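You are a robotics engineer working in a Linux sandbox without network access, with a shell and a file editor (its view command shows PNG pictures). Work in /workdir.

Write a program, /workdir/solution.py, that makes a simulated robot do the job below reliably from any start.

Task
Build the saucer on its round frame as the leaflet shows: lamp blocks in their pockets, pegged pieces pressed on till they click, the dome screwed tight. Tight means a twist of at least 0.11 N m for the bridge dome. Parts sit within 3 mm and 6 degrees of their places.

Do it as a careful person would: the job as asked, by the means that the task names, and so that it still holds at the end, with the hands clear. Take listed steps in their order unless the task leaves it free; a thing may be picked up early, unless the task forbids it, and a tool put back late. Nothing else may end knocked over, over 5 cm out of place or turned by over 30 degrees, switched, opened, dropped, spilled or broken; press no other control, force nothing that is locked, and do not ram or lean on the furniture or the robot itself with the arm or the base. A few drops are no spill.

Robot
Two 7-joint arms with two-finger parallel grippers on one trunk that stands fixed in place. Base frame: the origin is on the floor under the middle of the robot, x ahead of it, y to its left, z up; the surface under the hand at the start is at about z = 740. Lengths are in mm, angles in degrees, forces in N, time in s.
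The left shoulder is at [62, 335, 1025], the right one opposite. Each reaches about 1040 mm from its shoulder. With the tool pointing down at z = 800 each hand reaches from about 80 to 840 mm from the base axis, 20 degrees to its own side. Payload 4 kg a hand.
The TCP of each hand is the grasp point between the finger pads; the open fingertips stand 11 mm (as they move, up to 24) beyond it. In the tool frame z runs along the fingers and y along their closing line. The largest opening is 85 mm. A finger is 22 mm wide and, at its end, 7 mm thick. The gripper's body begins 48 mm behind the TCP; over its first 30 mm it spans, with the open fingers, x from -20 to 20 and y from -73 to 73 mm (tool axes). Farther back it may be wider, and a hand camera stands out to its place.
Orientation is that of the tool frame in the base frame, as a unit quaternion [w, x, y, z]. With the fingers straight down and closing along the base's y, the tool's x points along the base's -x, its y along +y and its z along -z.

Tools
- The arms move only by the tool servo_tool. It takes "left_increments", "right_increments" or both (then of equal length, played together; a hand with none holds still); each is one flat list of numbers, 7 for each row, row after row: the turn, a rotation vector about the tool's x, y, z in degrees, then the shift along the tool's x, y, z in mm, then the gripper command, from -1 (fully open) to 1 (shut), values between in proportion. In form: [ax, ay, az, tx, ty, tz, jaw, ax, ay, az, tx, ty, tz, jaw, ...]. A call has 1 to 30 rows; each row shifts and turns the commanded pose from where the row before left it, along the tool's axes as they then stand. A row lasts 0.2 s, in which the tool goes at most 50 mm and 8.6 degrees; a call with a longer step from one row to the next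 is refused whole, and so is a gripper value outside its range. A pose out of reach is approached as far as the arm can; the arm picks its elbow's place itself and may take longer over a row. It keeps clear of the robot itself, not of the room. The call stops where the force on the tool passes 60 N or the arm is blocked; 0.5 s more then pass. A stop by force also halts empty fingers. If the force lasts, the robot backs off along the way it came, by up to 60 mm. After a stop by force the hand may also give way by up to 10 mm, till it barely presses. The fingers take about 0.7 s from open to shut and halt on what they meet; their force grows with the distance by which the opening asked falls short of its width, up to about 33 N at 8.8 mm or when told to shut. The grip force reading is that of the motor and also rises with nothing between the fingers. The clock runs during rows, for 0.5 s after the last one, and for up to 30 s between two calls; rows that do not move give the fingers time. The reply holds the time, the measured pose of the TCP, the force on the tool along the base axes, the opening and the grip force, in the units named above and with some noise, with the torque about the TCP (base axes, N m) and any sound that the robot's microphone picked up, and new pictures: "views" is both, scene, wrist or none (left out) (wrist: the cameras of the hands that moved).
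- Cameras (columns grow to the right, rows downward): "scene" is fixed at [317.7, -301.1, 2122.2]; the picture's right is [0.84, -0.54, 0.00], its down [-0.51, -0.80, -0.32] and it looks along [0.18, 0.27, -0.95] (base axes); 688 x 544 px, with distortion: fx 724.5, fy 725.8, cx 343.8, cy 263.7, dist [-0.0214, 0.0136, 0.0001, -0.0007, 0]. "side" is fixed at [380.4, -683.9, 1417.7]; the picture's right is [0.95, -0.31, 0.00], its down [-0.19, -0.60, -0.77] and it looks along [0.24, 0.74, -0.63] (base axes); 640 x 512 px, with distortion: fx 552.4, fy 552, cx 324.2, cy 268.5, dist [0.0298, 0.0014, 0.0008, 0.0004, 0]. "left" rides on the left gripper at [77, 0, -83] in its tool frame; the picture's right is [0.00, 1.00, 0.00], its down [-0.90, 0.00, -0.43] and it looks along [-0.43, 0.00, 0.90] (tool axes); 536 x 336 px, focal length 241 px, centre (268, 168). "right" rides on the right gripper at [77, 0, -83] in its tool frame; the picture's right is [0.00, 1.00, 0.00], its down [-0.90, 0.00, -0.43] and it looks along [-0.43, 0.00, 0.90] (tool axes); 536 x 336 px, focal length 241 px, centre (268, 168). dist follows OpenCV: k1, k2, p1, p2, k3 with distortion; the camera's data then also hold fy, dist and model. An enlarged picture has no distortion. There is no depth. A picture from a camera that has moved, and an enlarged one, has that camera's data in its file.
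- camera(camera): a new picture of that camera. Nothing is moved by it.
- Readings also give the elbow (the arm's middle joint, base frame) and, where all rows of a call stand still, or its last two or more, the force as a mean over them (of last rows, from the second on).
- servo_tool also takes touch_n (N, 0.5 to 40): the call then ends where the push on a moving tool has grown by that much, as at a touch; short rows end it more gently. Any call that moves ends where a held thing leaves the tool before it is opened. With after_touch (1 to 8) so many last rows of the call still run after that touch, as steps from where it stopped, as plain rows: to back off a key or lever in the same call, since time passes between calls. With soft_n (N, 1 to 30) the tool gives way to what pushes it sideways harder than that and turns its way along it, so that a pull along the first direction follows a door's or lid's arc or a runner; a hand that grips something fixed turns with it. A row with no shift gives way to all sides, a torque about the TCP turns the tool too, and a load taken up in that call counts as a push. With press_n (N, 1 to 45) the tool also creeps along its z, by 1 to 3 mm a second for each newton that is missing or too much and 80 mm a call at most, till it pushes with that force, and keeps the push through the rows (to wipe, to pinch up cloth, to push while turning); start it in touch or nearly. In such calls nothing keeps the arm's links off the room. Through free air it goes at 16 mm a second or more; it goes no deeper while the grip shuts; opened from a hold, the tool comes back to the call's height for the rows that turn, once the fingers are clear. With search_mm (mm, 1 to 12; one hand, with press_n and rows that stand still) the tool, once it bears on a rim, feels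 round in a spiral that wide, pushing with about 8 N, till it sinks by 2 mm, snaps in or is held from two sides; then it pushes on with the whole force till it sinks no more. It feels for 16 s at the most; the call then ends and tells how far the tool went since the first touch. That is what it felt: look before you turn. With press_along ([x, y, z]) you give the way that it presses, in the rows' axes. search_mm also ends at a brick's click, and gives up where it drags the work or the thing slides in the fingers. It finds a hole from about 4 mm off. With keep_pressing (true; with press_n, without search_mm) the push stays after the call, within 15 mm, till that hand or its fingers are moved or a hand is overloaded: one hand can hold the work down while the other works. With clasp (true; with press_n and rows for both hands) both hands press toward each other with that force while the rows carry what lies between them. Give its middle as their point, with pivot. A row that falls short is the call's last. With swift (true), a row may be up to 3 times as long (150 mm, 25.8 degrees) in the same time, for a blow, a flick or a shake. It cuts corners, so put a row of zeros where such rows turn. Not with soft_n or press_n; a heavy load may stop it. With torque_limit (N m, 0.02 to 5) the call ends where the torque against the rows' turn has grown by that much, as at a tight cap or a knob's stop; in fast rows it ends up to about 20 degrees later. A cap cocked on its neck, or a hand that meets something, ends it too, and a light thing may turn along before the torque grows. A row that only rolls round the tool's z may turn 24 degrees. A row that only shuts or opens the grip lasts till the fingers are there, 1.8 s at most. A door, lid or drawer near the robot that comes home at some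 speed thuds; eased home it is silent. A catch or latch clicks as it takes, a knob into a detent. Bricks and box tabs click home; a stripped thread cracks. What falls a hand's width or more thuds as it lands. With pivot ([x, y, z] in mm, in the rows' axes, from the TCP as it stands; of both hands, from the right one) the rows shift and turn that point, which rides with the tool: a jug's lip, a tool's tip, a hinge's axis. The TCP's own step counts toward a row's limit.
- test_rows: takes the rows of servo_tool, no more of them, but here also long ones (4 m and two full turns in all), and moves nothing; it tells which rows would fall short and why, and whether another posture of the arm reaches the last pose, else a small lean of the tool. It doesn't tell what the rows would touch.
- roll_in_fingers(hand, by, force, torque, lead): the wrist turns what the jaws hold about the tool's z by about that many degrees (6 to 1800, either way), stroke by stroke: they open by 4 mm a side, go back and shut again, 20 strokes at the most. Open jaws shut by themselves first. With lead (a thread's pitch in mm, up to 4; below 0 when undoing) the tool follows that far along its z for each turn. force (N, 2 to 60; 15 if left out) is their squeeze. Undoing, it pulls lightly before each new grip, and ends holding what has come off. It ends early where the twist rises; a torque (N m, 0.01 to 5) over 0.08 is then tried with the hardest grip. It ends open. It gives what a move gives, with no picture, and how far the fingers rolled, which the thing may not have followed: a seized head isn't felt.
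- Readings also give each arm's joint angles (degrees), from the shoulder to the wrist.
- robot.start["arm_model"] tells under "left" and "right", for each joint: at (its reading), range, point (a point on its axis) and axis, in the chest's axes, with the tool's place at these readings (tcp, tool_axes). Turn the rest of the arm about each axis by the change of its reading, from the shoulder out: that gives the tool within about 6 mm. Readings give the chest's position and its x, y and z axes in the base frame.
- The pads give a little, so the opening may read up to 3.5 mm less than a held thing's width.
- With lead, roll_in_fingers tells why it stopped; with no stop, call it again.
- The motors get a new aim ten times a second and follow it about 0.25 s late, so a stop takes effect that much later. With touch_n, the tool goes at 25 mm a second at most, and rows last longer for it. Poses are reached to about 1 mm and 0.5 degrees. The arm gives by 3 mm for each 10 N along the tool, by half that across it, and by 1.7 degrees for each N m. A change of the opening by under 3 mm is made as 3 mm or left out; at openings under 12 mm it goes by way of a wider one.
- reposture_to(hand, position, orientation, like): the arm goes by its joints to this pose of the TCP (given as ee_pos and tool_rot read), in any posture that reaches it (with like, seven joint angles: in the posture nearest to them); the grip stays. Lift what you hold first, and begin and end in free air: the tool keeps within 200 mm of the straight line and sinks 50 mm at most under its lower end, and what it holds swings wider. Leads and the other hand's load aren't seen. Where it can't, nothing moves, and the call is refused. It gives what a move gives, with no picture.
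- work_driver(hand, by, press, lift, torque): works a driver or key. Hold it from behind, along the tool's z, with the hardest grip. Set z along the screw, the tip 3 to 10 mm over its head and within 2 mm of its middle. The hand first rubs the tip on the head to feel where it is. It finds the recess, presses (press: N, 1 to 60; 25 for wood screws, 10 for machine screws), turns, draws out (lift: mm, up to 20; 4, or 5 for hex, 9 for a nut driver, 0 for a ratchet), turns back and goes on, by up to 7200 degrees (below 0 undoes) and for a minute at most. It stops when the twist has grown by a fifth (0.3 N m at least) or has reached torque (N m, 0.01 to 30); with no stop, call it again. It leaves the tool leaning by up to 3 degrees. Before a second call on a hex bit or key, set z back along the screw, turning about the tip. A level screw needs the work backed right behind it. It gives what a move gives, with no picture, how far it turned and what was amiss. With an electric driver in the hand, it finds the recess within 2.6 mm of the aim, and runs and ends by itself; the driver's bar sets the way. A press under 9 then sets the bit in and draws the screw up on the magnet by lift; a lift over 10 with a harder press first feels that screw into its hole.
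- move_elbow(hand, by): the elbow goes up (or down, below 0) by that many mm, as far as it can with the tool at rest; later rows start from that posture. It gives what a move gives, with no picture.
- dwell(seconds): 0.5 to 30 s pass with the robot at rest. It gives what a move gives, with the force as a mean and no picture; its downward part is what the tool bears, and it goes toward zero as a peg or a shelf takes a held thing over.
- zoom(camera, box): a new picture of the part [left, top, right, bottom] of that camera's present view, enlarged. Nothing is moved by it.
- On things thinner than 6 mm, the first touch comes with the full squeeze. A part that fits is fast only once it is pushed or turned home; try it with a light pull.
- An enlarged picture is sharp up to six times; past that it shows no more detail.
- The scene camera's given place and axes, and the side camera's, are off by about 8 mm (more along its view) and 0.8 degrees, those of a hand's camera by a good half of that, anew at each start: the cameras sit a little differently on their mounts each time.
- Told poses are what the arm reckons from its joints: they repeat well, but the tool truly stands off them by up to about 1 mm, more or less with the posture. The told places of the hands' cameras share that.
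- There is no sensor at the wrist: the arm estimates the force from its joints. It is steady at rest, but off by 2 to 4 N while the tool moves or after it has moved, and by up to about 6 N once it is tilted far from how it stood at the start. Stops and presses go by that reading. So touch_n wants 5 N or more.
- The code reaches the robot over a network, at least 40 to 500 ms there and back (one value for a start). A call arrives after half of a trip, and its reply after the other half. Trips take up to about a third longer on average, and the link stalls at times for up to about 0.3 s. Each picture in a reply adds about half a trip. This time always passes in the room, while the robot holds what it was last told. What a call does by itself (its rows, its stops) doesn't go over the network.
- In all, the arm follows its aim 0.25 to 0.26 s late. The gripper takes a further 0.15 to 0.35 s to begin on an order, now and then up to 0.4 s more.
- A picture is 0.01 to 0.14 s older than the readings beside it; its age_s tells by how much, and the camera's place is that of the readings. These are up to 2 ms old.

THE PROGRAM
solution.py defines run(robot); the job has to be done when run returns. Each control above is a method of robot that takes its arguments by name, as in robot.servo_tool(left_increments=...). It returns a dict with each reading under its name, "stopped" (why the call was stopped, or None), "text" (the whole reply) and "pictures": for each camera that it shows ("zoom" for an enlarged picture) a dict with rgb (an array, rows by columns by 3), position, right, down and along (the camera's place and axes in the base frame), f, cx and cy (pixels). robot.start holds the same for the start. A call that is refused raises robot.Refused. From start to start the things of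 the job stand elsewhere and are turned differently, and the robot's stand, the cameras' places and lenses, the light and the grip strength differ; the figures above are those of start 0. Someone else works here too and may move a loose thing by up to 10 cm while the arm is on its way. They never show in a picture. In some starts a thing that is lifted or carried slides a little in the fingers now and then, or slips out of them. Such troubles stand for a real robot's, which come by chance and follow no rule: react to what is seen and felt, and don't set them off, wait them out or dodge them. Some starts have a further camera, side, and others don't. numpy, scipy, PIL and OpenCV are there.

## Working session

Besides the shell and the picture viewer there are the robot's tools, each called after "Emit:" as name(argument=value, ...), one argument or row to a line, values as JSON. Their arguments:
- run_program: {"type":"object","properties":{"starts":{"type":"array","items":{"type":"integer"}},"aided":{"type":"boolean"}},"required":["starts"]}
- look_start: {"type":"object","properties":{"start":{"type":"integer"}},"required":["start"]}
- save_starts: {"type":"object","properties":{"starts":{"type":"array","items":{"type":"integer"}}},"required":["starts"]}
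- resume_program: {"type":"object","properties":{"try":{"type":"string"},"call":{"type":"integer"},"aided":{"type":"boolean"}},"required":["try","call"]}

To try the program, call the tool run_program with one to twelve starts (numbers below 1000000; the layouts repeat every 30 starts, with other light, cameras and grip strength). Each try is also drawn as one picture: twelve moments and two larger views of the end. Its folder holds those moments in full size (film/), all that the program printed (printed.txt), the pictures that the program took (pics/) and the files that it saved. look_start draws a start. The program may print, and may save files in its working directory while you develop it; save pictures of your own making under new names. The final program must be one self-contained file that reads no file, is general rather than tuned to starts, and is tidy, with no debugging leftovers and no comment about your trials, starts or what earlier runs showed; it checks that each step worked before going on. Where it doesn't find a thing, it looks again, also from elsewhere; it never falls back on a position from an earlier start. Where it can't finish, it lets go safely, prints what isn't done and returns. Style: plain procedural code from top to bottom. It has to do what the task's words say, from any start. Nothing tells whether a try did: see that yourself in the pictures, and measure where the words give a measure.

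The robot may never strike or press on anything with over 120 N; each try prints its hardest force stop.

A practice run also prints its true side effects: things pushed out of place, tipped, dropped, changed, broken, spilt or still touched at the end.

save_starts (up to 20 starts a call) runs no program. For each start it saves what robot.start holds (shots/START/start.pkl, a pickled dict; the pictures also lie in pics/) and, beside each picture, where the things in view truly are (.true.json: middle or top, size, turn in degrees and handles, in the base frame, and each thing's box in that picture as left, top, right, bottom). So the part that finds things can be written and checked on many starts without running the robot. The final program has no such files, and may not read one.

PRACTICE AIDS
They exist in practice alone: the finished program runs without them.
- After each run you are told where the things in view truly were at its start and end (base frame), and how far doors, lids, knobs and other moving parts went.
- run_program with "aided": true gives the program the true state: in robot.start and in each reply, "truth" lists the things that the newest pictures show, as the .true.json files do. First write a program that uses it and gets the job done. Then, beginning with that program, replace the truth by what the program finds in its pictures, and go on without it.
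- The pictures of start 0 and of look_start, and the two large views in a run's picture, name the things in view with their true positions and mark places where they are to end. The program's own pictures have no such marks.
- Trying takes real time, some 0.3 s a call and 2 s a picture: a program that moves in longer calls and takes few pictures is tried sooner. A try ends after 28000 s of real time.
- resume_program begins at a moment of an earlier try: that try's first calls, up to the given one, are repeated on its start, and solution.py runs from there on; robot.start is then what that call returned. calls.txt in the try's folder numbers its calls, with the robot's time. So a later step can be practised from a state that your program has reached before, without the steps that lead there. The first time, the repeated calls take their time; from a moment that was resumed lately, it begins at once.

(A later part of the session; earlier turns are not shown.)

Emit:
resume_program(
  try="027_start464",
  call=421,
)

```text
start 464: the program ran to its end; ended at 1106 s after 31 calls; force stops 0; side effects: none; picture: runs/029_start464/film.png
truly, at the start (base frame, mm): window lamp block middle [491.0, 339.0, 756.0], turned 140.0 degrees; window lamp block middle [433.0, 331.0, 756.0], turned -168.0 degrees; window lamp block middle [469.0, 42.0, 756.0], turned 140.0 degrees; window lamp block middle [430.0, 57.0, 756.0], turned 63.0 degrees; window lamp block middle [411.0, -43.0, 744.0], turned -131.0 degrees; window lamp block middle [417.0, -14.0, 746.0], turned 67.0 degrees; bridge tower middle [630.0, -386.0, 768.0], turned 175.0 degrees; red hatch deck panel middle [588.0, 224.0, 757.0], turned -126.0 degrees; yellow hatch deck panel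 middle [456.0, 432.0, 757.0], turned -142.0 degrees; blue hatch deck panel middle [756.0, 360.0, 756.0], turned 40.0 degrees; green hatch deck panel middle [616.0, 406.0, 757.0], turned 163.0 degrees; orange hatch deck panel middle [778.0, 202.0, 748.0], turned -165.0 degrees; black hatch deck panel middle [439.0, 242.0, 757.0], turned -117.0 degrees; purple band hull piece middle [687.0, -205.0, 764.0], turned -155.0 degrees; white band hull piece middle [482.0, -189.0, 764.0], turned -98.0 degrees; teal band hull piece middle [587.0, -205.0, 764.0], turned -22.0 degrees
truly, at the end (base frame, mm): window lamp block middle [610.0, 104.0, 759.0], turned -175.0 degrees; window lamp block middle [537.0, 54.0, 759.0], turned -118.0 degrees; window lamp block middle [693.0, 70.0, 759.0], turned 130.0 degrees; window lamp block middle [692.0, -51.0, 759.0], turned 50.0 degrees; window lamp block middle [537.0, -34.0, 759.0], turned -62.0 degrees; window lamp block middle [611.0, -84.0, 759.0], turned 174.0 degrees; bridge tower middle [630.0, -386.0, 768.0], turned 175.0 degrees; red hatch deck panel middle [691.0, 72.0, 765.0], turned -90.0 degrees; yellow hatch deck panel middle [609.0, 98.0, 765.0], turned -90.0 degrees; blue hatch deck panel middle [541.0, 59.0, 765.0], turned -90.0 degrees; green hatch deck panel middle [616.0, 406.0, 757.0], turned 163.0 degrees; orange hatch deck panel middle [610.0, -78.0, 766.0], turned -90.0 degrees; black hatch deck panel middle [691.0, -52.0, 765.0], turned -90.0 degrees; purple band hull piece middle [687.0, -205.0, 764.0], turned -155.0 degrees; white band hull piece middle [483.0, -189.0, 764.0], turned -98.0 degrees; teal band hull piece middle [587.0, -205.0, 764.0], turned -22.0 degrees
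['/workdir/runs/027_start464/cp11.pkl'] 1019.0
11 orange panel t 1019.0 cpu 1
    inspect orange panel left 0.91 [0.91, 0.91, 0.43, 0.4] [774.66, 201.35, 748.79] 0.71
    mat 0.67 [-1.55, -0.0]
    sits 328.43 -14.75 75.13
    slide left [12.0, 0.0, 0.0] 3.0 None [-0.83, -1.19, -3.34] [0.1, 2.0, 2.3]
    slid None [12.17, -2.19, -3.34] [-2.5, -0.6, 6.8]
    inspect orange panel left 0.84 [0.84, 0.35] [785.13, 201.0, 747.84] 0.84
    mat 0.84 [0.07, -0.0]
    sits 333.53 -15.72 75.56
    pregrasp left 10.0 51.8 9.99 0.95 [-0.48, -0.35, -0.0]
    down None [0.19, 0.28, 0.35] [0.6, 1.3, 0.5]
    gap 46.5 45.8 [0.3, 1.4, 2.6]
    held 46.5 0.94 [0.04, 0.21, 1.15] [0.12, -0.63, 0.21]
    held 45.9 0.91 [0.02, -0.04, -0.03] [0.1, -0.05, 0.07]
    frame 0.85 [1.52, 0.95, 0.93] 0.24
    room 2.62 True 10.68
    align 3.07 22.25 0.42
    held 45.9 0.93 [-0.01, -0.0, 0.03] [0.01, -0.01, -0.02]
    frame 0.86 [-0.07, -0.04, 0.11] 0.24
    room 2.66 True 10.69
    align 0.38 9.67 0.21
    touch True [0.69, -0.13, 6.47] [-0.1, 1.0, 1.6] [] 1087.1
    press 20 ['the left tool went since the first touch: [0.2, -0.3, -5.3]', 'heard: snap'] [0.3, 1.6, 1.3] 45.9 1092.0
    end [0.79, -0.03, 1.07]
    frame 0.86 [-0.11, -0.31, -0.1] 0.16
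    placed 0.94 1
    sits 0.62 1.26 1.14
done 12
```

```bash
cd /workdir && head -16 runs/028_start366/printed.txt | cut -c1-170
```

```text
['/workdir/runs/027_start366/cp05.pkl', '/workdir/runs/027_start592/cp07.pkl'] 569.8
    inspect lamp right 0.85 [0.85, 0.85, 0.73, 0.69, 0.48, 0.41, 0.39, 0.38] [315.71, 0.38, 744.06] 86.29
    mat 0.8 [3.39, 0.0]
way True
    slide left [-12.0, 0.0, 0.0] 0.0 stopped in row 10 (left hand): the force on the tool changed by as much as was asked; the commanded pose now lies on the row's line, 
    slid None [-10.61, -2.08, 0.24] [2.6, 0.4, 5.9]
5 lamp t 605.5 cpu 2
    inspect lamp left 0.85 [0.84, 0.84, 0.71, 0.67, 0.55, 0.48, 0.41, 0.4] [306.52, 0.91, 745.0] 85.92
    mat 0.84 [0.88, 0.0]
    sits 130.22 -13.67 90.02
    detour [('right', 24, 18.0, [372.0, -24.0, 751.0], 25)]
    pregrasp right 18.0 40 0.26 0.77 [-1.28, 0.06, -0.3]
    down None [1.24, -0.16, 0.04] [0.4, 0.3, 0.6]
    gap 24.1 24 [0.2, 0.3, 0.7]
    held 24.1 0.67 [-0.65, -0.01, 0.32] [0.15, 2.34, -0.15]
    held 24.1 0.87 [-0.27, -0.03, 0.24] [0.12, 0.36, -0.16]
```

```bash
cd /workdir && grep -B22 -A8 "does not sit right" runs/027_start623/notes.txt | cut -c1-150; echo; grep -B5 "does not lie right" runs/027_start592/notes.txt runs/027_start398/notes.txt -h | cut -c1-150; grep -B5 -A3 "fingers missed" runs/027_start655/notes.txt | cut -c1-150; grep -B5 -A2 "lamp: the fingers missed" runs/027_start464/notes.txt runs/026_start31/notes.txt -h | cut -c1-150
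```

```text
    gap 8.8 9 [0.0, 0.9, 0.7]
    held 8.8 0.52 [-0.23, 0.02, 0.19] [-0.02, 0.74, 0.16]
    held 8.8 0.92 [9.2, -0.44, -0.37] [-0.08, 29.68, -0.0]
    frame 0.81 [0.24, -0.8, -0.44] -0.01
    room 4.32 True 55.41
    align 9.28 17.91 29.21
    held 8.8 0.76 [0.16, 0.19, 0.11] [0.02, 0.39, 0.11]
    frame 0.81 [0.41, 0.29, 0.13] -0.02
    room 4.48 True 55.8
    align 1.17 7.13 0.77
    held 8.8 0.8 [-0.5, 0.1, -0.31] [0.18, 0.04, 0.01]
    frame 0.8 [0.22, -0.04, -0.14] -0.03
    room 3.9 True 55.84
    align 0.43 8.97 0.27
    touch False [0.06, -0.09, -0.97] [4.9, -1.1, -1.1] [] 280.9
    end [0.06, -0.09, -0.97]
    frame 0.8 [-0.05, -0.17, 0.04] 0.03
    placed 0.68 1
    sits 0.43 0.26 1.17
    frame 0.9 [-0.56, 0.21, 0.47] -0.15
    placed 0.59 2
    sits 1.33 1.21 4.12
lamp: it does not sit right
    inspect lamp left 0.65 [0.65, 0.61, 0.59, 0.55, 0.47, 0.43, 0.36, 0.08] [489.45, 109.26, 760.88] 6.58
    sits 5.86 1.37 7.34
    pregrasp left 0 15 6.52 0.58 [-0.63, -0.51, 0.03]
    down None [-0.53, 1.29, -0.5] [-2.4, 2.9, 0.1]
    gap 9.1 9 [-1.2, 2.8, -0.6]
    follows [-0.15, 0.17, 0.04]
    follows [-0.0, 0.17, 0.07]
    held 9.1 0.65 [0.94, 0.06, 0.35] [0.18, 13.94, -0.11]

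    gap 45.2 45.2 [-1.1, 0.1, 2.4]
    held 45.2 0.88 [-0.02, 0.08, 0.54] [0.59, 0.02, 0.24]
    held 44.8 0.9 [-3.44, -0.16, -1.7] [0.4, -0.09, 5.13]
    frame 0.88 [-0.08, -0.06, -0.07] -0.04
    room 0.0 True 0.99
white hull: it does not lie right in the fingers
--
    room 1.67 True 1.6
    align 2.11 26.75 2.13
    held 45.6 0.82 [-1.38, -0.34, -0.85] [-1.13, -9.57, 0.34]
    frame 0.9 [0.2, -0.18, -0.31] 0.07
    room 0.0 True 11.23
white hull: it does not lie right in the fingers
--
    room 1.03 True 2.42
    align 1.45 13.62 2.75
    held 46.3 0.93 [0.03, -0.02, -0.6] [-1.18, -5.64, -0.34]
    frame 0.86 [0.06, -0.2, 0.16] -0.15
    room 0.0 True 8.18
red panel: it does not lie right in the fingers
    sits 327.08 -7.14 163.83
    pregrasp left 0.0 61.8 10.14 0.97 [0.16, -0.22, -0.14]
    down None [0.65, -1.2, 0.66] [-0.5, -1.0, 0.8]
    !! stopped servo_tool stopped in row 3 (left hand): the held thing left the tool; the commanded pose is now the measured one
    gap 0.0 45.8 [0.5, 1.1, 2.4]
orange panel: the fingers missed it
    reposture_to left
    inspect orange panel left 0.94 [0.94, 0.94, 0.46, 0.45] [703.18, 172.24, 755.8] 9.9
    mat 0.9 [0.19, -0.0, 0.25]
    inspect lamp right 0.89 [0.89, 0.88, 0.63, 0.55, 0.5, 0.49, 0.46, 0.45] [469.33, -73.26, 755.88] 4.61
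    sits 76.59 -2.69 27.94
    pregrasp right 0 25 0.11 0.97 [-0.52, 0.3, -0.02]
    down None [-0.3, 0.28, -0.44] [-1.1, 0.5, 0.9]
    gap 0.0 9 [-1.2, 0.4, 0.8]
lamp: the fingers missed it
    inspect lamp right 0.27 [] [470.04, -73.25, 758.64] 175.97
    found frame 0.88 [617.89, 10.9, 748.99] 0.18 0.67
--
    inspect lamp right 0.85 [0.85, 0.84, 0.65, 0.65, 0.45, 0.45, 0.4, 0.38] [471.19, -70.47, 755.68] 3.35
    sits 75.41 -2.54 27.92
    pregrasp right 0 25 0.36 0.97 [-0.59, -0.32, 0.02]
    down None [-0.68, 0.02, -0.16] [-1.1, -1.5, -2.1]
    gap 0.0 9 [-1.1, -1.5, -2.1]
lamp: the fingers missed it
    inspect lamp right 0.2 [] [472.04, -71.86, 756.16] 177.5
    found frame 0.85 [620.98, 10.99, 750.09] 0.02 0.63
```

```bash
cd /workdir && ./mk.sh && python3 dev/lint.py solution.py; wc -l solution.py src/*.py; cat mk.sh; cat dev/hooks.py
```

```text
2390 solution.py
unused globals: ['os', 'DEBUG', 'CALLS', 'restore']
UNDEFINED attempt ['trouble']
UNDEFINED call ['refusal']
shadows evenly ['keep']
shadows visible_edges ['keep']
shadows upper_spots ['keep']
shadows template ['keep']
UNDEFINED install ['trouble']
long 1442 127 note("inspect", name, hand, score, [round(float(f[0]), 2) for f in fou
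long 1519 138 note("found frame", score, pose[:3, 3], heading(pose[:3, 0]), max([0] 
long 1875 137 note("pregrasp", hand, way["cost"], way["opening"], 180 - tilt(tool(ha
long 1931 162 note("held", gap(hand), met, apply(inv(T) @ pose, solid["centre"]) - a
long 2042 146 note("detour", [(w["hand"], w["width"], round(w["cost"], 1), w["goal"]
long 2128 154 note("press", newtons, [l for l in S["reply"]["text"].splitlines() if 
long 2156 203 note("roll", [l for l in reply["text"].splitlines() if not l.startswit
long 2190 140 note("touch", S["reply"]["stopped"] is not None, tool(hand)[:3, 3] - l
long 2356 128 if isinstance(x, dict): return {k: strip(v) for k, v in x.items() if k
long 2363 124 print("   ", *[np.round(x, 2).tolist() if isinstance(x, (np.ndarray, f
long 2374 186 with open('elbows.txt', 'a') as f: builtins.print(reply['time'], name,
long 2375 126 if reply['stopped'] and not ('touch_n' in arguments or 'press_n' in ar
long 2381 121 print(ndone(), step['name'], 't', S['reply']['time'], 'cpu', round(tim
{'bad_grips': 4, 'robot': 3, 'opening': 4, 'table': 24, 'doubt': 4, 'leaflet': 6, 'frame': 32, 'aim': 16, 'parked': 2, 'held': 6, 'arms': 12, 'mat': 18, 'heard': 4, 'busy': 6, 'reply': 17, 'cast': 3, 'steps': 4, 'mount': 3, 'popped': 4, 'solids': 22, 'loose': 10, 'pieces': 4, 'chest': 4}
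  2390 solution.py
   117 src/10_geom.py
   116 src/20_arm.py
   165 src/30_move.py
    56 src/40_cam.py
   259 src/50_shapes.py
    31 src/55_gripper.py
   157 src/60_fit.py
   284 src/65_search.py
   360 src/70_survey.py
   296 src/75_plan.py
   224 src/80_handle.py
   286 src/85_build.py
  4741 total
#!/bin/bash
cd /workdir
if [ "$1" = final ]; then cat src/*.py | grep -v '# dev$' > solution.py; else cat src/*.py dev/hooks.py $@ > solution.py; fi
python3 -c "import ast;ast.parse(open('solution.py').read())" && wc -l solution.py

import pickle, time, os
DEBUG = []; CALLS = [0]; T0 = time.process_time()
def strip(x):
    if isinstance(x, dict): return {k: strip(v) for k, v in x.items() if k not in ("levels", "plans", "cast") or "rgb" not in x}
    if isinstance(x, (list, tuple)): return type(x)(strip(v) for v in x)
    return x
def state(): return strip({k: v for k, v in S.items() if k not in ("robot", "solids", "pieces", "reply")})
def keep(*a):
    with open('debug.pkl', 'ab') as f: pickle.dump(strip(a) + ({'done': ndone(), 'mount': S['mount']},), f)
def note(*a):
    print("   ", *[np.round(x, 2).tolist() if isinstance(x, (np.ndarray, float)) else x for x in a], flush=True, quiet=True)
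import builtins
def print(*a, quiet=False, **k):
    if not quiet or 'NOTES' in globals(): builtins.print(*a, **k)
    if 'NOTES' not in globals():
        with open('notes.txt', 'a') as f: builtins.print(*a, file=f)
def log(name, arguments, reply):
    for l in reply["text"].splitlines():
        if l.startswith('heard') and 'snap' not in l: note('!!', name, l)
    if name in ('reposture_to',): note(name, arguments.get('hand'))
    if 'left_elbow' in reply:
        with open('elbows.txt', 'a') as f: builtins.print(reply['time'], name, reply['left_elbow'], reply['right_elbow'], reply['left_joint angles'], reply['right_joint angles'], file=f)
    if reply['stopped'] and not ('touch_n' in arguments or 'press_n' in arguments): note('!! stopped', name, reply['stopped'])
def ndone(): return sum(x['done'] for x in S['steps'])
LAST=[None]
def checkpoint(step):
    if step is LAST[0]: return
    LAST[0]=step
    print(ndone(), step['name'], 't', S['reply']['time'], 'cpu', round(time.process_time() - T0), flush=True, quiet=True)
    pickle.dump({**state(), 'time': S['reply']['time']}, open('cp%02d.pkl' % ndone(), 'wb'))
    pickle.dump(state(), open('state.pkl', 'wb'))
def restore(path):
    S.update(pickle.load(open(path, 'rb'))); make_solids()
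    if 'done' in S:
        S['steps']=steps()
        for x in S['steps'][:len(S.pop('done'))]: x['done']=True
    mark(S['steps'][0], S['steps'][0]['done'])
def finale(): pass
```

Emit:
run_program(
  starts=[716,747,778,809,816,842,887,911],
)

```text
start 716: the program ran to its end; ended at 1701 s after 813 calls; force stops 0; side effects: none; picture: runs/030_start716/film.png
truly, at the start (base frame, mm): window lamp block middle [315.0, 44.0, 756.0], turned 176.0 degrees; window lamp block middle [306.0, 123.0, 756.0], turned 0.0 degrees; window lamp block middle [306.0, 81.0, 756.0], turned 0.0 degrees; window lamp block middle [268.0, 51.0, 752.0], turned -36.0 degrees; window lamp block middle [323.0, 159.0, 756.0], turned 22.0 degrees; window lamp block middle [259.0, 122.0, 744.0], turned 58.0 degrees; bridge tower middle [413.0, -282.0, 768.0], turned 48.0 degrees; red hatch deck panel middle [438.0, 274.0, 757.0], turned -126.0 degrees; yellow hatch deck panel middle [328.0, 489.0, 756.0], turned 176.0 degrees; blue hatch deck panel middle [584.0, 416.0, 757.0], turned 4.0 degrees; green hatch deck panel middle [428.0, 417.0, 757.0], turned 171.0 degrees; orange hatch deck panel middle [602.0, 236.0, 757.0], turned 100.0 degrees; black hatch deck panel middle [294.0, 277.0, 757.0], turned -129.0 degrees; purple band hull piece middle [592.0, -149.0, 764.0], turned -1.0 degrees; white band hull piece middle [289.0, -135.0, 764.0], turned 62.0 degrees; teal band hull piece middle [394.0, -129.0, 764.0], turned 172.0 degrees
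truly, at the end (base frame, mm): window lamp block middle [542.0, 121.0, 759.0], turned 129.0 degrees; window lamp block middle [386.0, 106.0, 759.0], turned 61.0 degrees; window lamp block middle [539.0, -1.0, 759.0], turned 49.0 degrees; window lamp block middle [457.0, -32.0, 759.0], turned -7.0 degrees; window lamp block middle [461.0, 155.0, 759.0], turned 5.0 degrees; window lamp block middle [384.0, 19.0, 759.0], turned -63.0 degrees; bridge tower middle [413.0, -282.0, 768.0], turned 48.0 degrees; red hatch deck panel middle [541.0, 122.0, 766.0], turned -91.0 degrees; yellow hatch deck panel middle [459.0, 150.0, 765.0], turned -91.0 degrees; blue hatch deck panel middle [391.0, 111.0, 766.0], turned -91.0 degrees; green hatch deck panel middle [389.0, 14.0, 766.0], turned -91.0 degrees; orange hatch deck panel middle [456.0, -27.0, 765.0], turned -91.0 degrees; black hatch deck panel middle [538.0, -2.0, 765.0], turned -91.0 degrees; purple band hull piece middle [484.0, 99.0, 772.0], turned -91.0 degrees; white band hull piece middle [425.0, 62.0, 772.0], turned -91.0 degrees; teal band hull piece middle [483.0, 22.0, 772.0], turned -91.0 degrees
wedge: the arm was stopped on its way
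it slipped out of the fingers
wedge: it was not found
wedge: it was not found
wedge: it was not found
Not done: wedge, tower, dome, beacon

start 747: the program ran to its end; ended at 1317 s after 630 calls; force stops 0; side effects: none; picture: runs/030_start747/film.png
truly, at the start (base frame, mm): window lamp block middle [304.0, 2.0, 756.0], turned 88.0 degrees; window lamp block middle [271.0, 48.0, 746.0], turned 91.0 degrees; window lamp block middle [322.0, 80.0, 756.0], turned -55.0 degrees; window lamp block middle [280.0, -176.0, 756.0], turned 151.0 degrees; window lamp block middle [300.0, -31.0, 756.0], turned 162.0 degrees; window lamp block middle [469.0, -143.0, 756.0], turned 156.0 degrees; bridge tower middle [495.0, -340.0, 768.0], turned -90.0 degrees; red hatch deck panel middle [438.0, 224.0, 757.0], turned -126.0 degrees; yellow hatch deck panel middle [336.0, 359.0, 757.0], turned 81.0 degrees; blue hatch deck panel middle [626.0, 376.0, 754.0], turned 15.0 degrees; green hatch deck panel middle [472.0, 446.0, 755.0], turned 111.0 degrees; orange hatch deck panel middle [531.0, 220.0, 757.0], turned 8.0 degrees; black hatch deck panel middle [340.0, 220.0, 757.0], turned -53.0 degrees; purple band hull piece middle [584.0, -220.0, 764.0], turned 60.0 degrees; white band hull piece middle [340.0, -205.0, 764.0], turned 87.0 degrees; teal band hull piece middle [451.0, -228.0, 764.0], turned 145.0 degrees
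truly, at the end (base frame, mm): window lamp block middle [387.0, 54.0, 759.0], turned 62.0 degrees; window lamp block middle [387.0, -34.0, 759.0], turned 118.0 degrees; window lamp block middle [543.0, 71.0, 759.0], turned -50.0 degrees; window lamp block middle [461.0, -84.0, 759.0], turned 174.0 degrees; window lamp block middle [461.0, 104.0, 759.0], turned -174.0 degrees; window lamp block middle [543.0, -50.0, 759.0], turned -130.0 degrees; bridge tower middle [470.0, 10.0, 776.0], turned -90.0 degrees; red hatch deck panel middle [541.0, 72.0, 765.0], turned -90.0 degrees; yellow hatch deck panel middle [459.0, 98.0, 766.0], turned -90.0 degrees; blue hatch deck panel middle [392.0, 58.0, 766.0], turned -90.0 degrees; green hatch deck panel middle [392.0, -39.0, 766.0], turned -90.0 degrees; orange hatch deck panel middle [460.0, -78.0, 766.0], turned -90.0 degrees; black hatch deck panel middle [541.0, -52.0, 765.0], turned -90.0 degrees; purple band hull piece middle [485.0, 49.0, 772.0], turned -90.0 degrees; white band hull piece middle [427.0, 10.0, 773.0], turned -90.0 degrees; teal band hull piece middle [486.0, -29.0, 772.0], turned -90.0 degrees
white hull: the arm was stopped on its way
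it slipped out of the fingers
The saucer is built.

start 778: the program ran to its end; ended at 2181 s after 930 calls; force stops 0; side effects: none; picture: runs/030_start778/film.png
truly, at the start (base frame, mm): window lamp block middle [368.0, 320.0, 756.0], turned 51.0 degrees; window lamp block middle [359.0, 39.0, 756.0], turned 62.0 degrees; window lamp block middle [341.0, -24.0, 756.0], turned -85.0 degrees; window lamp block middle [357.0, -57.0, 756.0], turned 0.0 degrees; window lamp block middle [323.0, -63.0, 746.0], turned -91.0 degrees; window lamp block middle [317.0, -286.0, 744.0], turned -66.0 degrees; bridge tower middle [545.0, -340.0, 768.0], turned -90.0 degrees; red hatch deck panel middle [467.0, 198.0, 757.0], turned 84.0 degrees; yellow hatch deck panel middle [345.0, 434.0, 755.0], turned 139.0 degrees; blue hatch deck panel middle [663.0, 368.0, 754.0], turned 121.0 degrees; green hatch deck panel middle [486.0, 368.0, 757.0], turned 64.0 degrees; orange hatch deck panel middle [631.0, 205.0, 757.0], turned 50.0 degrees; black hatch deck panel middle [339.0, 191.0, 757.0], turned -170.0 degrees; purple band hull piece middle [578.0, -236.0, 764.0], turned -27.0 degrees; white band hull piece middle [368.0, -190.0, 764.0], turned -76.0 degrees; teal band hull piece middle [461.0, -206.0, 764.0], turned 179.0 degrees
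truly, at the end (base frame, mm): window lamp block middle [510.0, 103.0, 759.0], turned 6.0 degrees; window lamp block middle [592.0, 71.0, 759.0], turned -50.0 degrees; window lamp block middle [593.0, -50.0, 759.0], turned 50.0 degrees; window lamp block middle [437.0, 54.0, 759.0], turned 62.0 degrees; window lamp block middle [511.0, -84.0, 759.0], turned -6.0 degrees; window lamp block middle [437.0, -35.0, 759.0], turned 118.0 degrees; bridge tower middle [545.0, -340.0, 768.0], turned -90.0 degrees; red hatch deck panel middle [590.0, 72.0, 766.0], turned -90.0 degrees; yellow hatch deck panel middle [508.0, 98.0, 766.0], turned -90.0 degrees; blue hatch deck panel middle [441.0, 58.0, 766.0], turned -90.0 degrees; green hatch deck panel middle [441.0, -39.0, 766.0], turned -90.0 degrees; orange hatch deck panel middle [510.0, -78.0, 766.0], turned -90.0 degrees; black hatch deck panel middle [591.0, -52.0, 765.0], turned -90.0 degrees; purple band hull piece middle [535.0, 48.0, 772.0], turned -90.0 degrees; white band hull piece middle [476.0, 10.0, 772.0], turned -90.0 degrees; teal band hull piece middle [535.0, -28.0, 772.0], turned -90.0 degrees
blue panel: the arm was stopped on its way
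it slipped out of the fingers
wedge: it slipped out of the fingers
wedge: the arm was stopped on its way
it slipped out of the fingers
wedge: the fingers met something
wedge: it was not found
wedge: it was not found
Not done: wedge, tower, dome, beacon

start 809: the program ran to its end; ended at 1471 s after 693 calls; force stops 0; side effects: none; picture: runs/030_start809/film.png
truly, at the start (base frame, mm): window lamp block middle [466.0, 279.0, 744.0], turned 113.0 degrees; window lamp block middle [514.0, 11.0, 756.0], turned -174.0 degrees; window lamp block middle [466.0, -156.0, 746.0], turned -71.0 degrees; window lamp block middle [462.0, 73.0, 752.0], turned -111.0 degrees; window lamp block middle [506.0, -103.0, 756.0], turned 0.0 degrees; window lamp block middle [480.0, -253.0, 756.0], turned -43.0 degrees; bridge tower middle [695.0, -390.0, 768.0], turned -90.0 degrees; red hatch deck panel middle [638.0, 174.0, 757.0], turned -126.0 degrees; yellow hatch deck panel middle [476.0, 378.0, 754.0], turned 178.0 degrees; blue hatch deck panel middle [792.0, 307.0, 757.0], turned 51.0 degrees; green hatch deck panel middle [636.0, 318.0, 757.0], turned 64.0 degrees; orange hatch deck panel middle [731.0, 171.0, 757.0], turned 8.0 degrees; black hatch deck panel middle [503.0, 184.0, 757.0], turned -109.0 degrees; purple band hull piece middle [766.0, -250.0, 764.0], turned 115.0 degrees; white band hull piece middle [540.0, -254.0, 764.0], turned 87.0 degrees; teal band hull piece middle [637.0, -255.0, 764.0], turned -22.0 degrees
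truly, at the end (base frame, mm): window lamp block middle [661.0, -134.0, 759.0], turned -5.0 degrees; window lamp block middle [588.0, 4.0, 759.0], turned -118.0 degrees; window lamp block middle [743.0, -101.0, 759.0], turned 50.0 degrees; window lamp block middle [587.0, -84.0, 759.0], turned -62.0 degrees; window lamp block middle [743.0, 21.0, 759.0], turned -50.0 degrees; window lamp block middle [661.0, 54.0, 759.0], turned 6.0 degrees; bridge tower middle [670.0, -40.0, 776.0], turned -90.0 degrees; red hatch deck panel middle [741.0, 22.0, 765.0], turned -90.0 degrees; yellow hatch deck panel middle [660.0, 48.0, 765.0], turned -90.0 degrees; blue hatch deck panel middle [592.0, 9.0, 766.0], turned -90.0 degrees; green hatch deck panel middle [592.0, -88.0, 766.0], turned -90.0 degrees; orange hatch deck panel middle [660.0, -128.0, 766.0], turned -90.0 degrees; black hatch deck panel middle [742.0, -101.0, 765.0], turned -90.0 degrees; purple band hull piece middle [685.0, -1.0, 772.0], turned -90.0 degrees; white band hull piece middle [627.0, -40.0, 773.0], turned -90.0 degrees; teal band hull piece middle [686.0, -78.0, 772.0], turned -90.0 degrees
lamp: it does not sit right
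black panel: it does not lie right in the fingers
The saucer is built.

start 816: the program ran to its end; ended at 1485 s after 661 calls; force stops 0; side effects: none; picture: runs/030_start816/film.png
truly, at the start (base frame, mm): window lamp block middle [351.0, 181.0, 756.0], turned 31.0 degrees; window lamp block middle [366.0, 144.0, 756.0], turned -141.0 degrees; window lamp block middle [317.0, 82.0, 744.0], turned -82.0 degrees; window lamp block middle [356.0, 39.0, 756.0], turned 0.0 degrees; window lamp block middle [317.0, 0.0, 744.0], turned 120.0 degrees; window lamp block middle [367.0, 99.0, 756.0], turned 3.0 degrees; bridge tower middle [545.0, -290.0, 768.0], turned -90.0 degrees; red hatch deck panel middle [488.0, 274.0, 757.0], turned -126.0 degrees; yellow hatch deck panel middle [355.0, 465.0, 757.0], turned 146.0 degrees; blue hatch deck panel middle [664.0, 466.0, 753.0], turned -56.0 degrees; green hatch deck panel middle [486.0, 418.0, 757.0], turned 64.0 degrees; orange hatch deck panel middle [642.0, 261.0, 757.0], turned -106.0 degrees; black hatch deck panel middle [390.0, 270.0, 757.0], turned -53.0 degrees; purple band hull piece middle [653.0, -223.0, 763.0], turned 79.0 degrees; white band hull piece middle [389.0, -171.0, 764.0], turned 61.0 degrees; teal band hull piece middle [515.0, -146.0, 764.0], turned -43.0 degrees
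truly, at the end (base frame, mm): window lamp block middle [437.0, 15.0, 759.0], turned -62.0 degrees; window lamp block middle [593.0, 120.0, 759.0], turned 130.0 degrees; window lamp block middle [593.0, 0.0, 759.0], turned 50.0 degrees; window lamp block middle [511.0, 153.0, 759.0], turned 6.0 degrees; window lamp block middle [510.0, -34.0, 759.0], turned -6.0 degrees; window lamp block middle [437.0, 104.0, 759.0], turned 62.0 degrees; bridge tower middle [520.0, 60.0, 776.0], turned 90.0 degrees; red hatch deck panel middle [591.0, 122.0, 765.0], turned -90.0 degrees; yellow hatch deck panel middle [510.0, 148.0, 766.0], turned -90.0 degrees; blue hatch deck panel middle [441.0, 108.0, 765.0], turned -90.0 degrees; green hatch deck panel middle [441.0, 11.0, 765.0], turned -90.0 degrees; orange hatch deck panel middle [510.0, -28.0, 765.0], turned -90.0 degrees; black hatch deck panel middle [591.0, -2.0, 765.0], turned -90.0 degrees; purple band hull piece middle [535.0, 98.0, 772.0], turned -90.0 degrees; white band hull piece middle [477.0, 60.0, 772.0], turned -90.0 degrees; teal band hull piece middle [535.0, 21.0, 772.0], turned -90.0 degrees
lamp: it is no longer where it was
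The saucer is built.

start 842: the program ran to its end; ended at 1627 s after 736 calls; force stops 0; side effects: none; picture: runs/030_start842/film.png
truly, at the start (base frame, mm): window lamp block middle [397.0, 69.0, 756.0], turned -179.0 degrees; window lamp block middle [369.0, -33.0, 746.0], turned -88.0 degrees; window lamp block middle [361.0, -159.0, 752.0], turned 18.0 degrees; window lamp block middle [367.0, -216.0, 744.0], turned -76.0 degrees; window lamp block middle [382.0, -105.0, 756.0], turned 43.0 degrees; window lamp block middle [360.0, 111.0, 752.0], turned -137.0 degrees; bridge tower middle [445.0, -381.0, 764.0], turned 99.0 degrees; red hatch deck panel middle [538.0, 274.0, 757.0], turned -126.0 degrees; yellow hatch deck panel middle [435.0, 413.0, 757.0], turned 178.0 degrees; blue hatch deck panel middle [703.0, 459.0, 756.0], turned -97.0 degrees; green hatch deck panel middle [553.0, 431.0, 757.0], turned 104.0 degrees; orange hatch deck panel middle [631.0, 271.0, 757.0], turned 8.0 degrees; black hatch deck panel middle [440.0, 270.0, 757.0], turned -53.0 degrees; purple band hull piece middle [669.0, -169.0, 764.0], turned -103.0 degrees; white band hull piece middle [440.0, -154.0, 764.0], turned 87.0 degrees; teal band hull piece middle [537.0, -155.0, 764.0], turned -22.0 degrees
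truly, at the end (base frame, mm): window lamp block middle [561.0, 154.0, 759.0], turned -174.0 degrees; window lamp block middle [642.0, 121.0, 759.0], turned -50.0 degrees; window lamp block middle [560.0, -33.0, 759.0], turned 174.0 degrees; window lamp block middle [642.0, 0.0, 759.0], turned 50.0 degrees; window lamp block middle [487.0, 105.0, 759.0], turned 62.0 degrees; window lamp block middle [487.0, 16.0, 759.0], turned 118.0 degrees; bridge tower middle [571.0, 60.0, 776.0], turned -173.0 degrees; red hatch deck panel middle [641.0, 122.0, 766.0], turned -90.0 degrees; yellow hatch deck panel middle [560.0, 149.0, 766.0], turned -90.0 degrees; blue hatch deck panel middle [491.0, 109.0, 766.0], turned -90.0 degrees; green hatch deck panel middle [491.0, 12.0, 765.0], turned -90.0 degrees; orange hatch deck panel middle [559.0, -28.0, 765.0], turned -90.0 degrees; black hatch deck panel middle [641.0, -1.0, 765.0], turned -90.0 degrees; purple band hull piece middle [586.0, 99.0, 773.0], turned -90.0 degrees; white band hull piece middle [527.0, 61.0, 772.0], turned -90.0 degrees; teal band hull piece middle [585.0, 22.0, 772.0], turned -90.0 degrees
lamp: it does not sit right
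lamp: it does not lie right in the fingers
The saucer is built.

start 887: the program ran to its end; ended at 1297 s after 616 calls; force stops 0; side effects: none; picture: runs/030_start887/film.png
truly, at the start (base frame, mm): window lamp block middle [279.0, 82.0, 756.0], turned 90.0 degrees; window lamp block middle [314.0, -102.0, 756.0], turned 89.0 degrees; window lamp block middle [330.0, -147.0, 756.0], turned -88.0 degrees; window lamp block middle [294.0, 45.0, 756.0], turned -55.0 degrees; window lamp block middle [285.0, -209.0, 756.0], turned 45.0 degrees; window lamp block middle [271.0, -271.0, 752.0], turned -158.0 degrees; bridge tower middle [495.0, -390.0, 768.0], turned -90.0 degrees; red hatch deck panel middle [438.0, 174.0, 757.0], turned -126.0 degrees; yellow hatch deck panel middle [328.0, 320.0, 757.0], turned -8.0 degrees; blue hatch deck panel middle [626.0, 301.0, 754.0], turned 0.0 degrees; green hatch deck panel middle [436.0, 318.0, 757.0], turned 64.0 degrees; orange hatch deck panel middle [571.0, 158.0, 757.0], turned 157.0 degrees; black hatch deck panel middle [340.0, 170.0, 757.0], turned -53.0 degrees; purple band hull piece middle [591.0, -282.0, 764.0], turned 156.0 degrees; white band hull piece middle [340.0, -255.0, 764.0], turned 87.0 degrees; teal band hull piece middle [471.0, -270.0, 764.0], turned -32.0 degrees
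truly, at the end (base frame, mm): window lamp block middle [460.0, -133.0, 759.0], turned 174.0 degrees; window lamp block middle [387.0, 4.0, 759.0], turned 62.0 degrees; window lamp block middle [543.0, -100.0, 759.0], turned 50.0 degrees; window lamp block middle [542.0, 20.0, 759.0], turned -50.0 degrees; window lamp block middle [460.0, 54.0, 759.0], turned 6.0 degrees; window lamp block middle [387.0, -84.0, 759.0], turned 119.0 degrees; bridge tower middle [471.0, -40.0, 776.0], turned -89.0 degrees; red hatch deck panel middle [541.0, 22.0, 765.0], turned -90.0 degrees; yellow hatch deck panel middle [459.0, 48.0, 765.0], turned -90.0 degrees; blue hatch deck panel middle [391.0, 8.0, 765.0], turned -90.0 degrees; green hatch deck panel middle [391.0, -89.0, 765.0], turned -90.0 degrees; orange hatch deck panel middle [460.0, -128.0, 765.0], turned -90.0 degrees; black hatch deck panel middle [541.0, -102.0, 765.0], turned -90.0 degrees; purple band hull piece middle [485.0, -2.0, 772.0], turned -90.0 degrees; white band hull piece middle [427.0, -40.0, 772.0], turned -90.0 degrees; teal band hull piece middle [485.0, -78.0, 772.0], turned -90.0 degrees
The saucer is built.

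start 911: the program ran to its end; ended at 1492 s after 685 calls; force stops 0; side effects: none; picture: runs/030_start911/film.png
truly, at the start (base frame, mm): window lamp block middle [369.0, 52.0, 746.0], turned 95.0 degrees; window lamp block middle [405.0, 97.0, 756.0], turned -121.0 degrees; window lamp block middle [406.0, 31.0, 756.0], turned 0.0 degrees; window lamp block middle [403.0, -43.0, 756.0], turned 83.0 degrees; window lamp block middle [368.0, -40.0, 752.0], turned -147.0 degrees; window lamp block middle [371.0, -82.0, 753.0], turned -166.0 degrees; bridge tower middle [517.0, -423.0, 765.0], turned 93.0 degrees; red hatch deck panel middle [538.0, 224.0, 757.0], turned -126.0 degrees; yellow hatch deck panel middle [405.0, 360.0, 757.0], turned 77.0 degrees; blue hatch deck panel middle [671.0, 380.0, 757.0], turned 55.0 degrees; green hatch deck panel middle [535.0, 397.0, 757.0], turned -159.0 degrees; orange hatch deck panel middle [674.0, 246.0, 757.0], turned 66.0 degrees; black hatch deck panel middle [440.0, 220.0, 757.0], turned -53.0 degrees; purple band hull piece middle [637.0, -205.0, 764.0], turned -155.0 degrees; white band hull piece middle [401.0, -189.0, 764.0], turned 137.0 degrees; teal band hull piece middle [537.0, -205.0, 764.0], turned -22.0 degrees
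truly, at the end (base frame, mm): window lamp block middle [641.0, 71.0, 759.0], turned 131.0 degrees; window lamp block middle [487.0, -35.0, 759.0], turned 119.0 degrees; window lamp block middle [558.0, 104.0, 759.0], turned 7.0 degrees; window lamp block middle [485.0, 53.0, 759.0], turned 63.0 degrees; window lamp block middle [642.0, -50.0, 759.0], turned -129.0 degrees; window lamp block middle [560.0, -83.0, 759.0], turned 175.0 degrees; bridge tower middle [570.0, 9.0, 776.0], turned 3.0 degrees; red hatch deck panel middle [639.0, 73.0, 765.0], turned -89.0 degrees; yellow hatch deck panel middle [557.0, 98.0, 765.0], turned -89.0 degrees; blue hatch deck panel middle [490.0, 57.0, 765.0], turned -89.0 degrees; green hatch deck panel middle [491.0, -40.0, 765.0], turned -89.0 degrees; orange hatch deck panel middle [560.0, -78.0, 765.0], turned -89.0 degrees; black hatch deck panel middle [641.0, -51.0, 766.0], turned -89.0 degrees; purple band hull piece middle [583.0, 49.0, 772.0], turned -89.0 degrees; white band hull piece middle [526.0, 9.0, 772.0], turned -89.0 degrees; teal band hull piece middle [585.0, -28.0, 772.0], turned -89.0 degrees
lamp: the fingers missed it
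white hull: it does not lie right in the fingers
The saucer is built.
```

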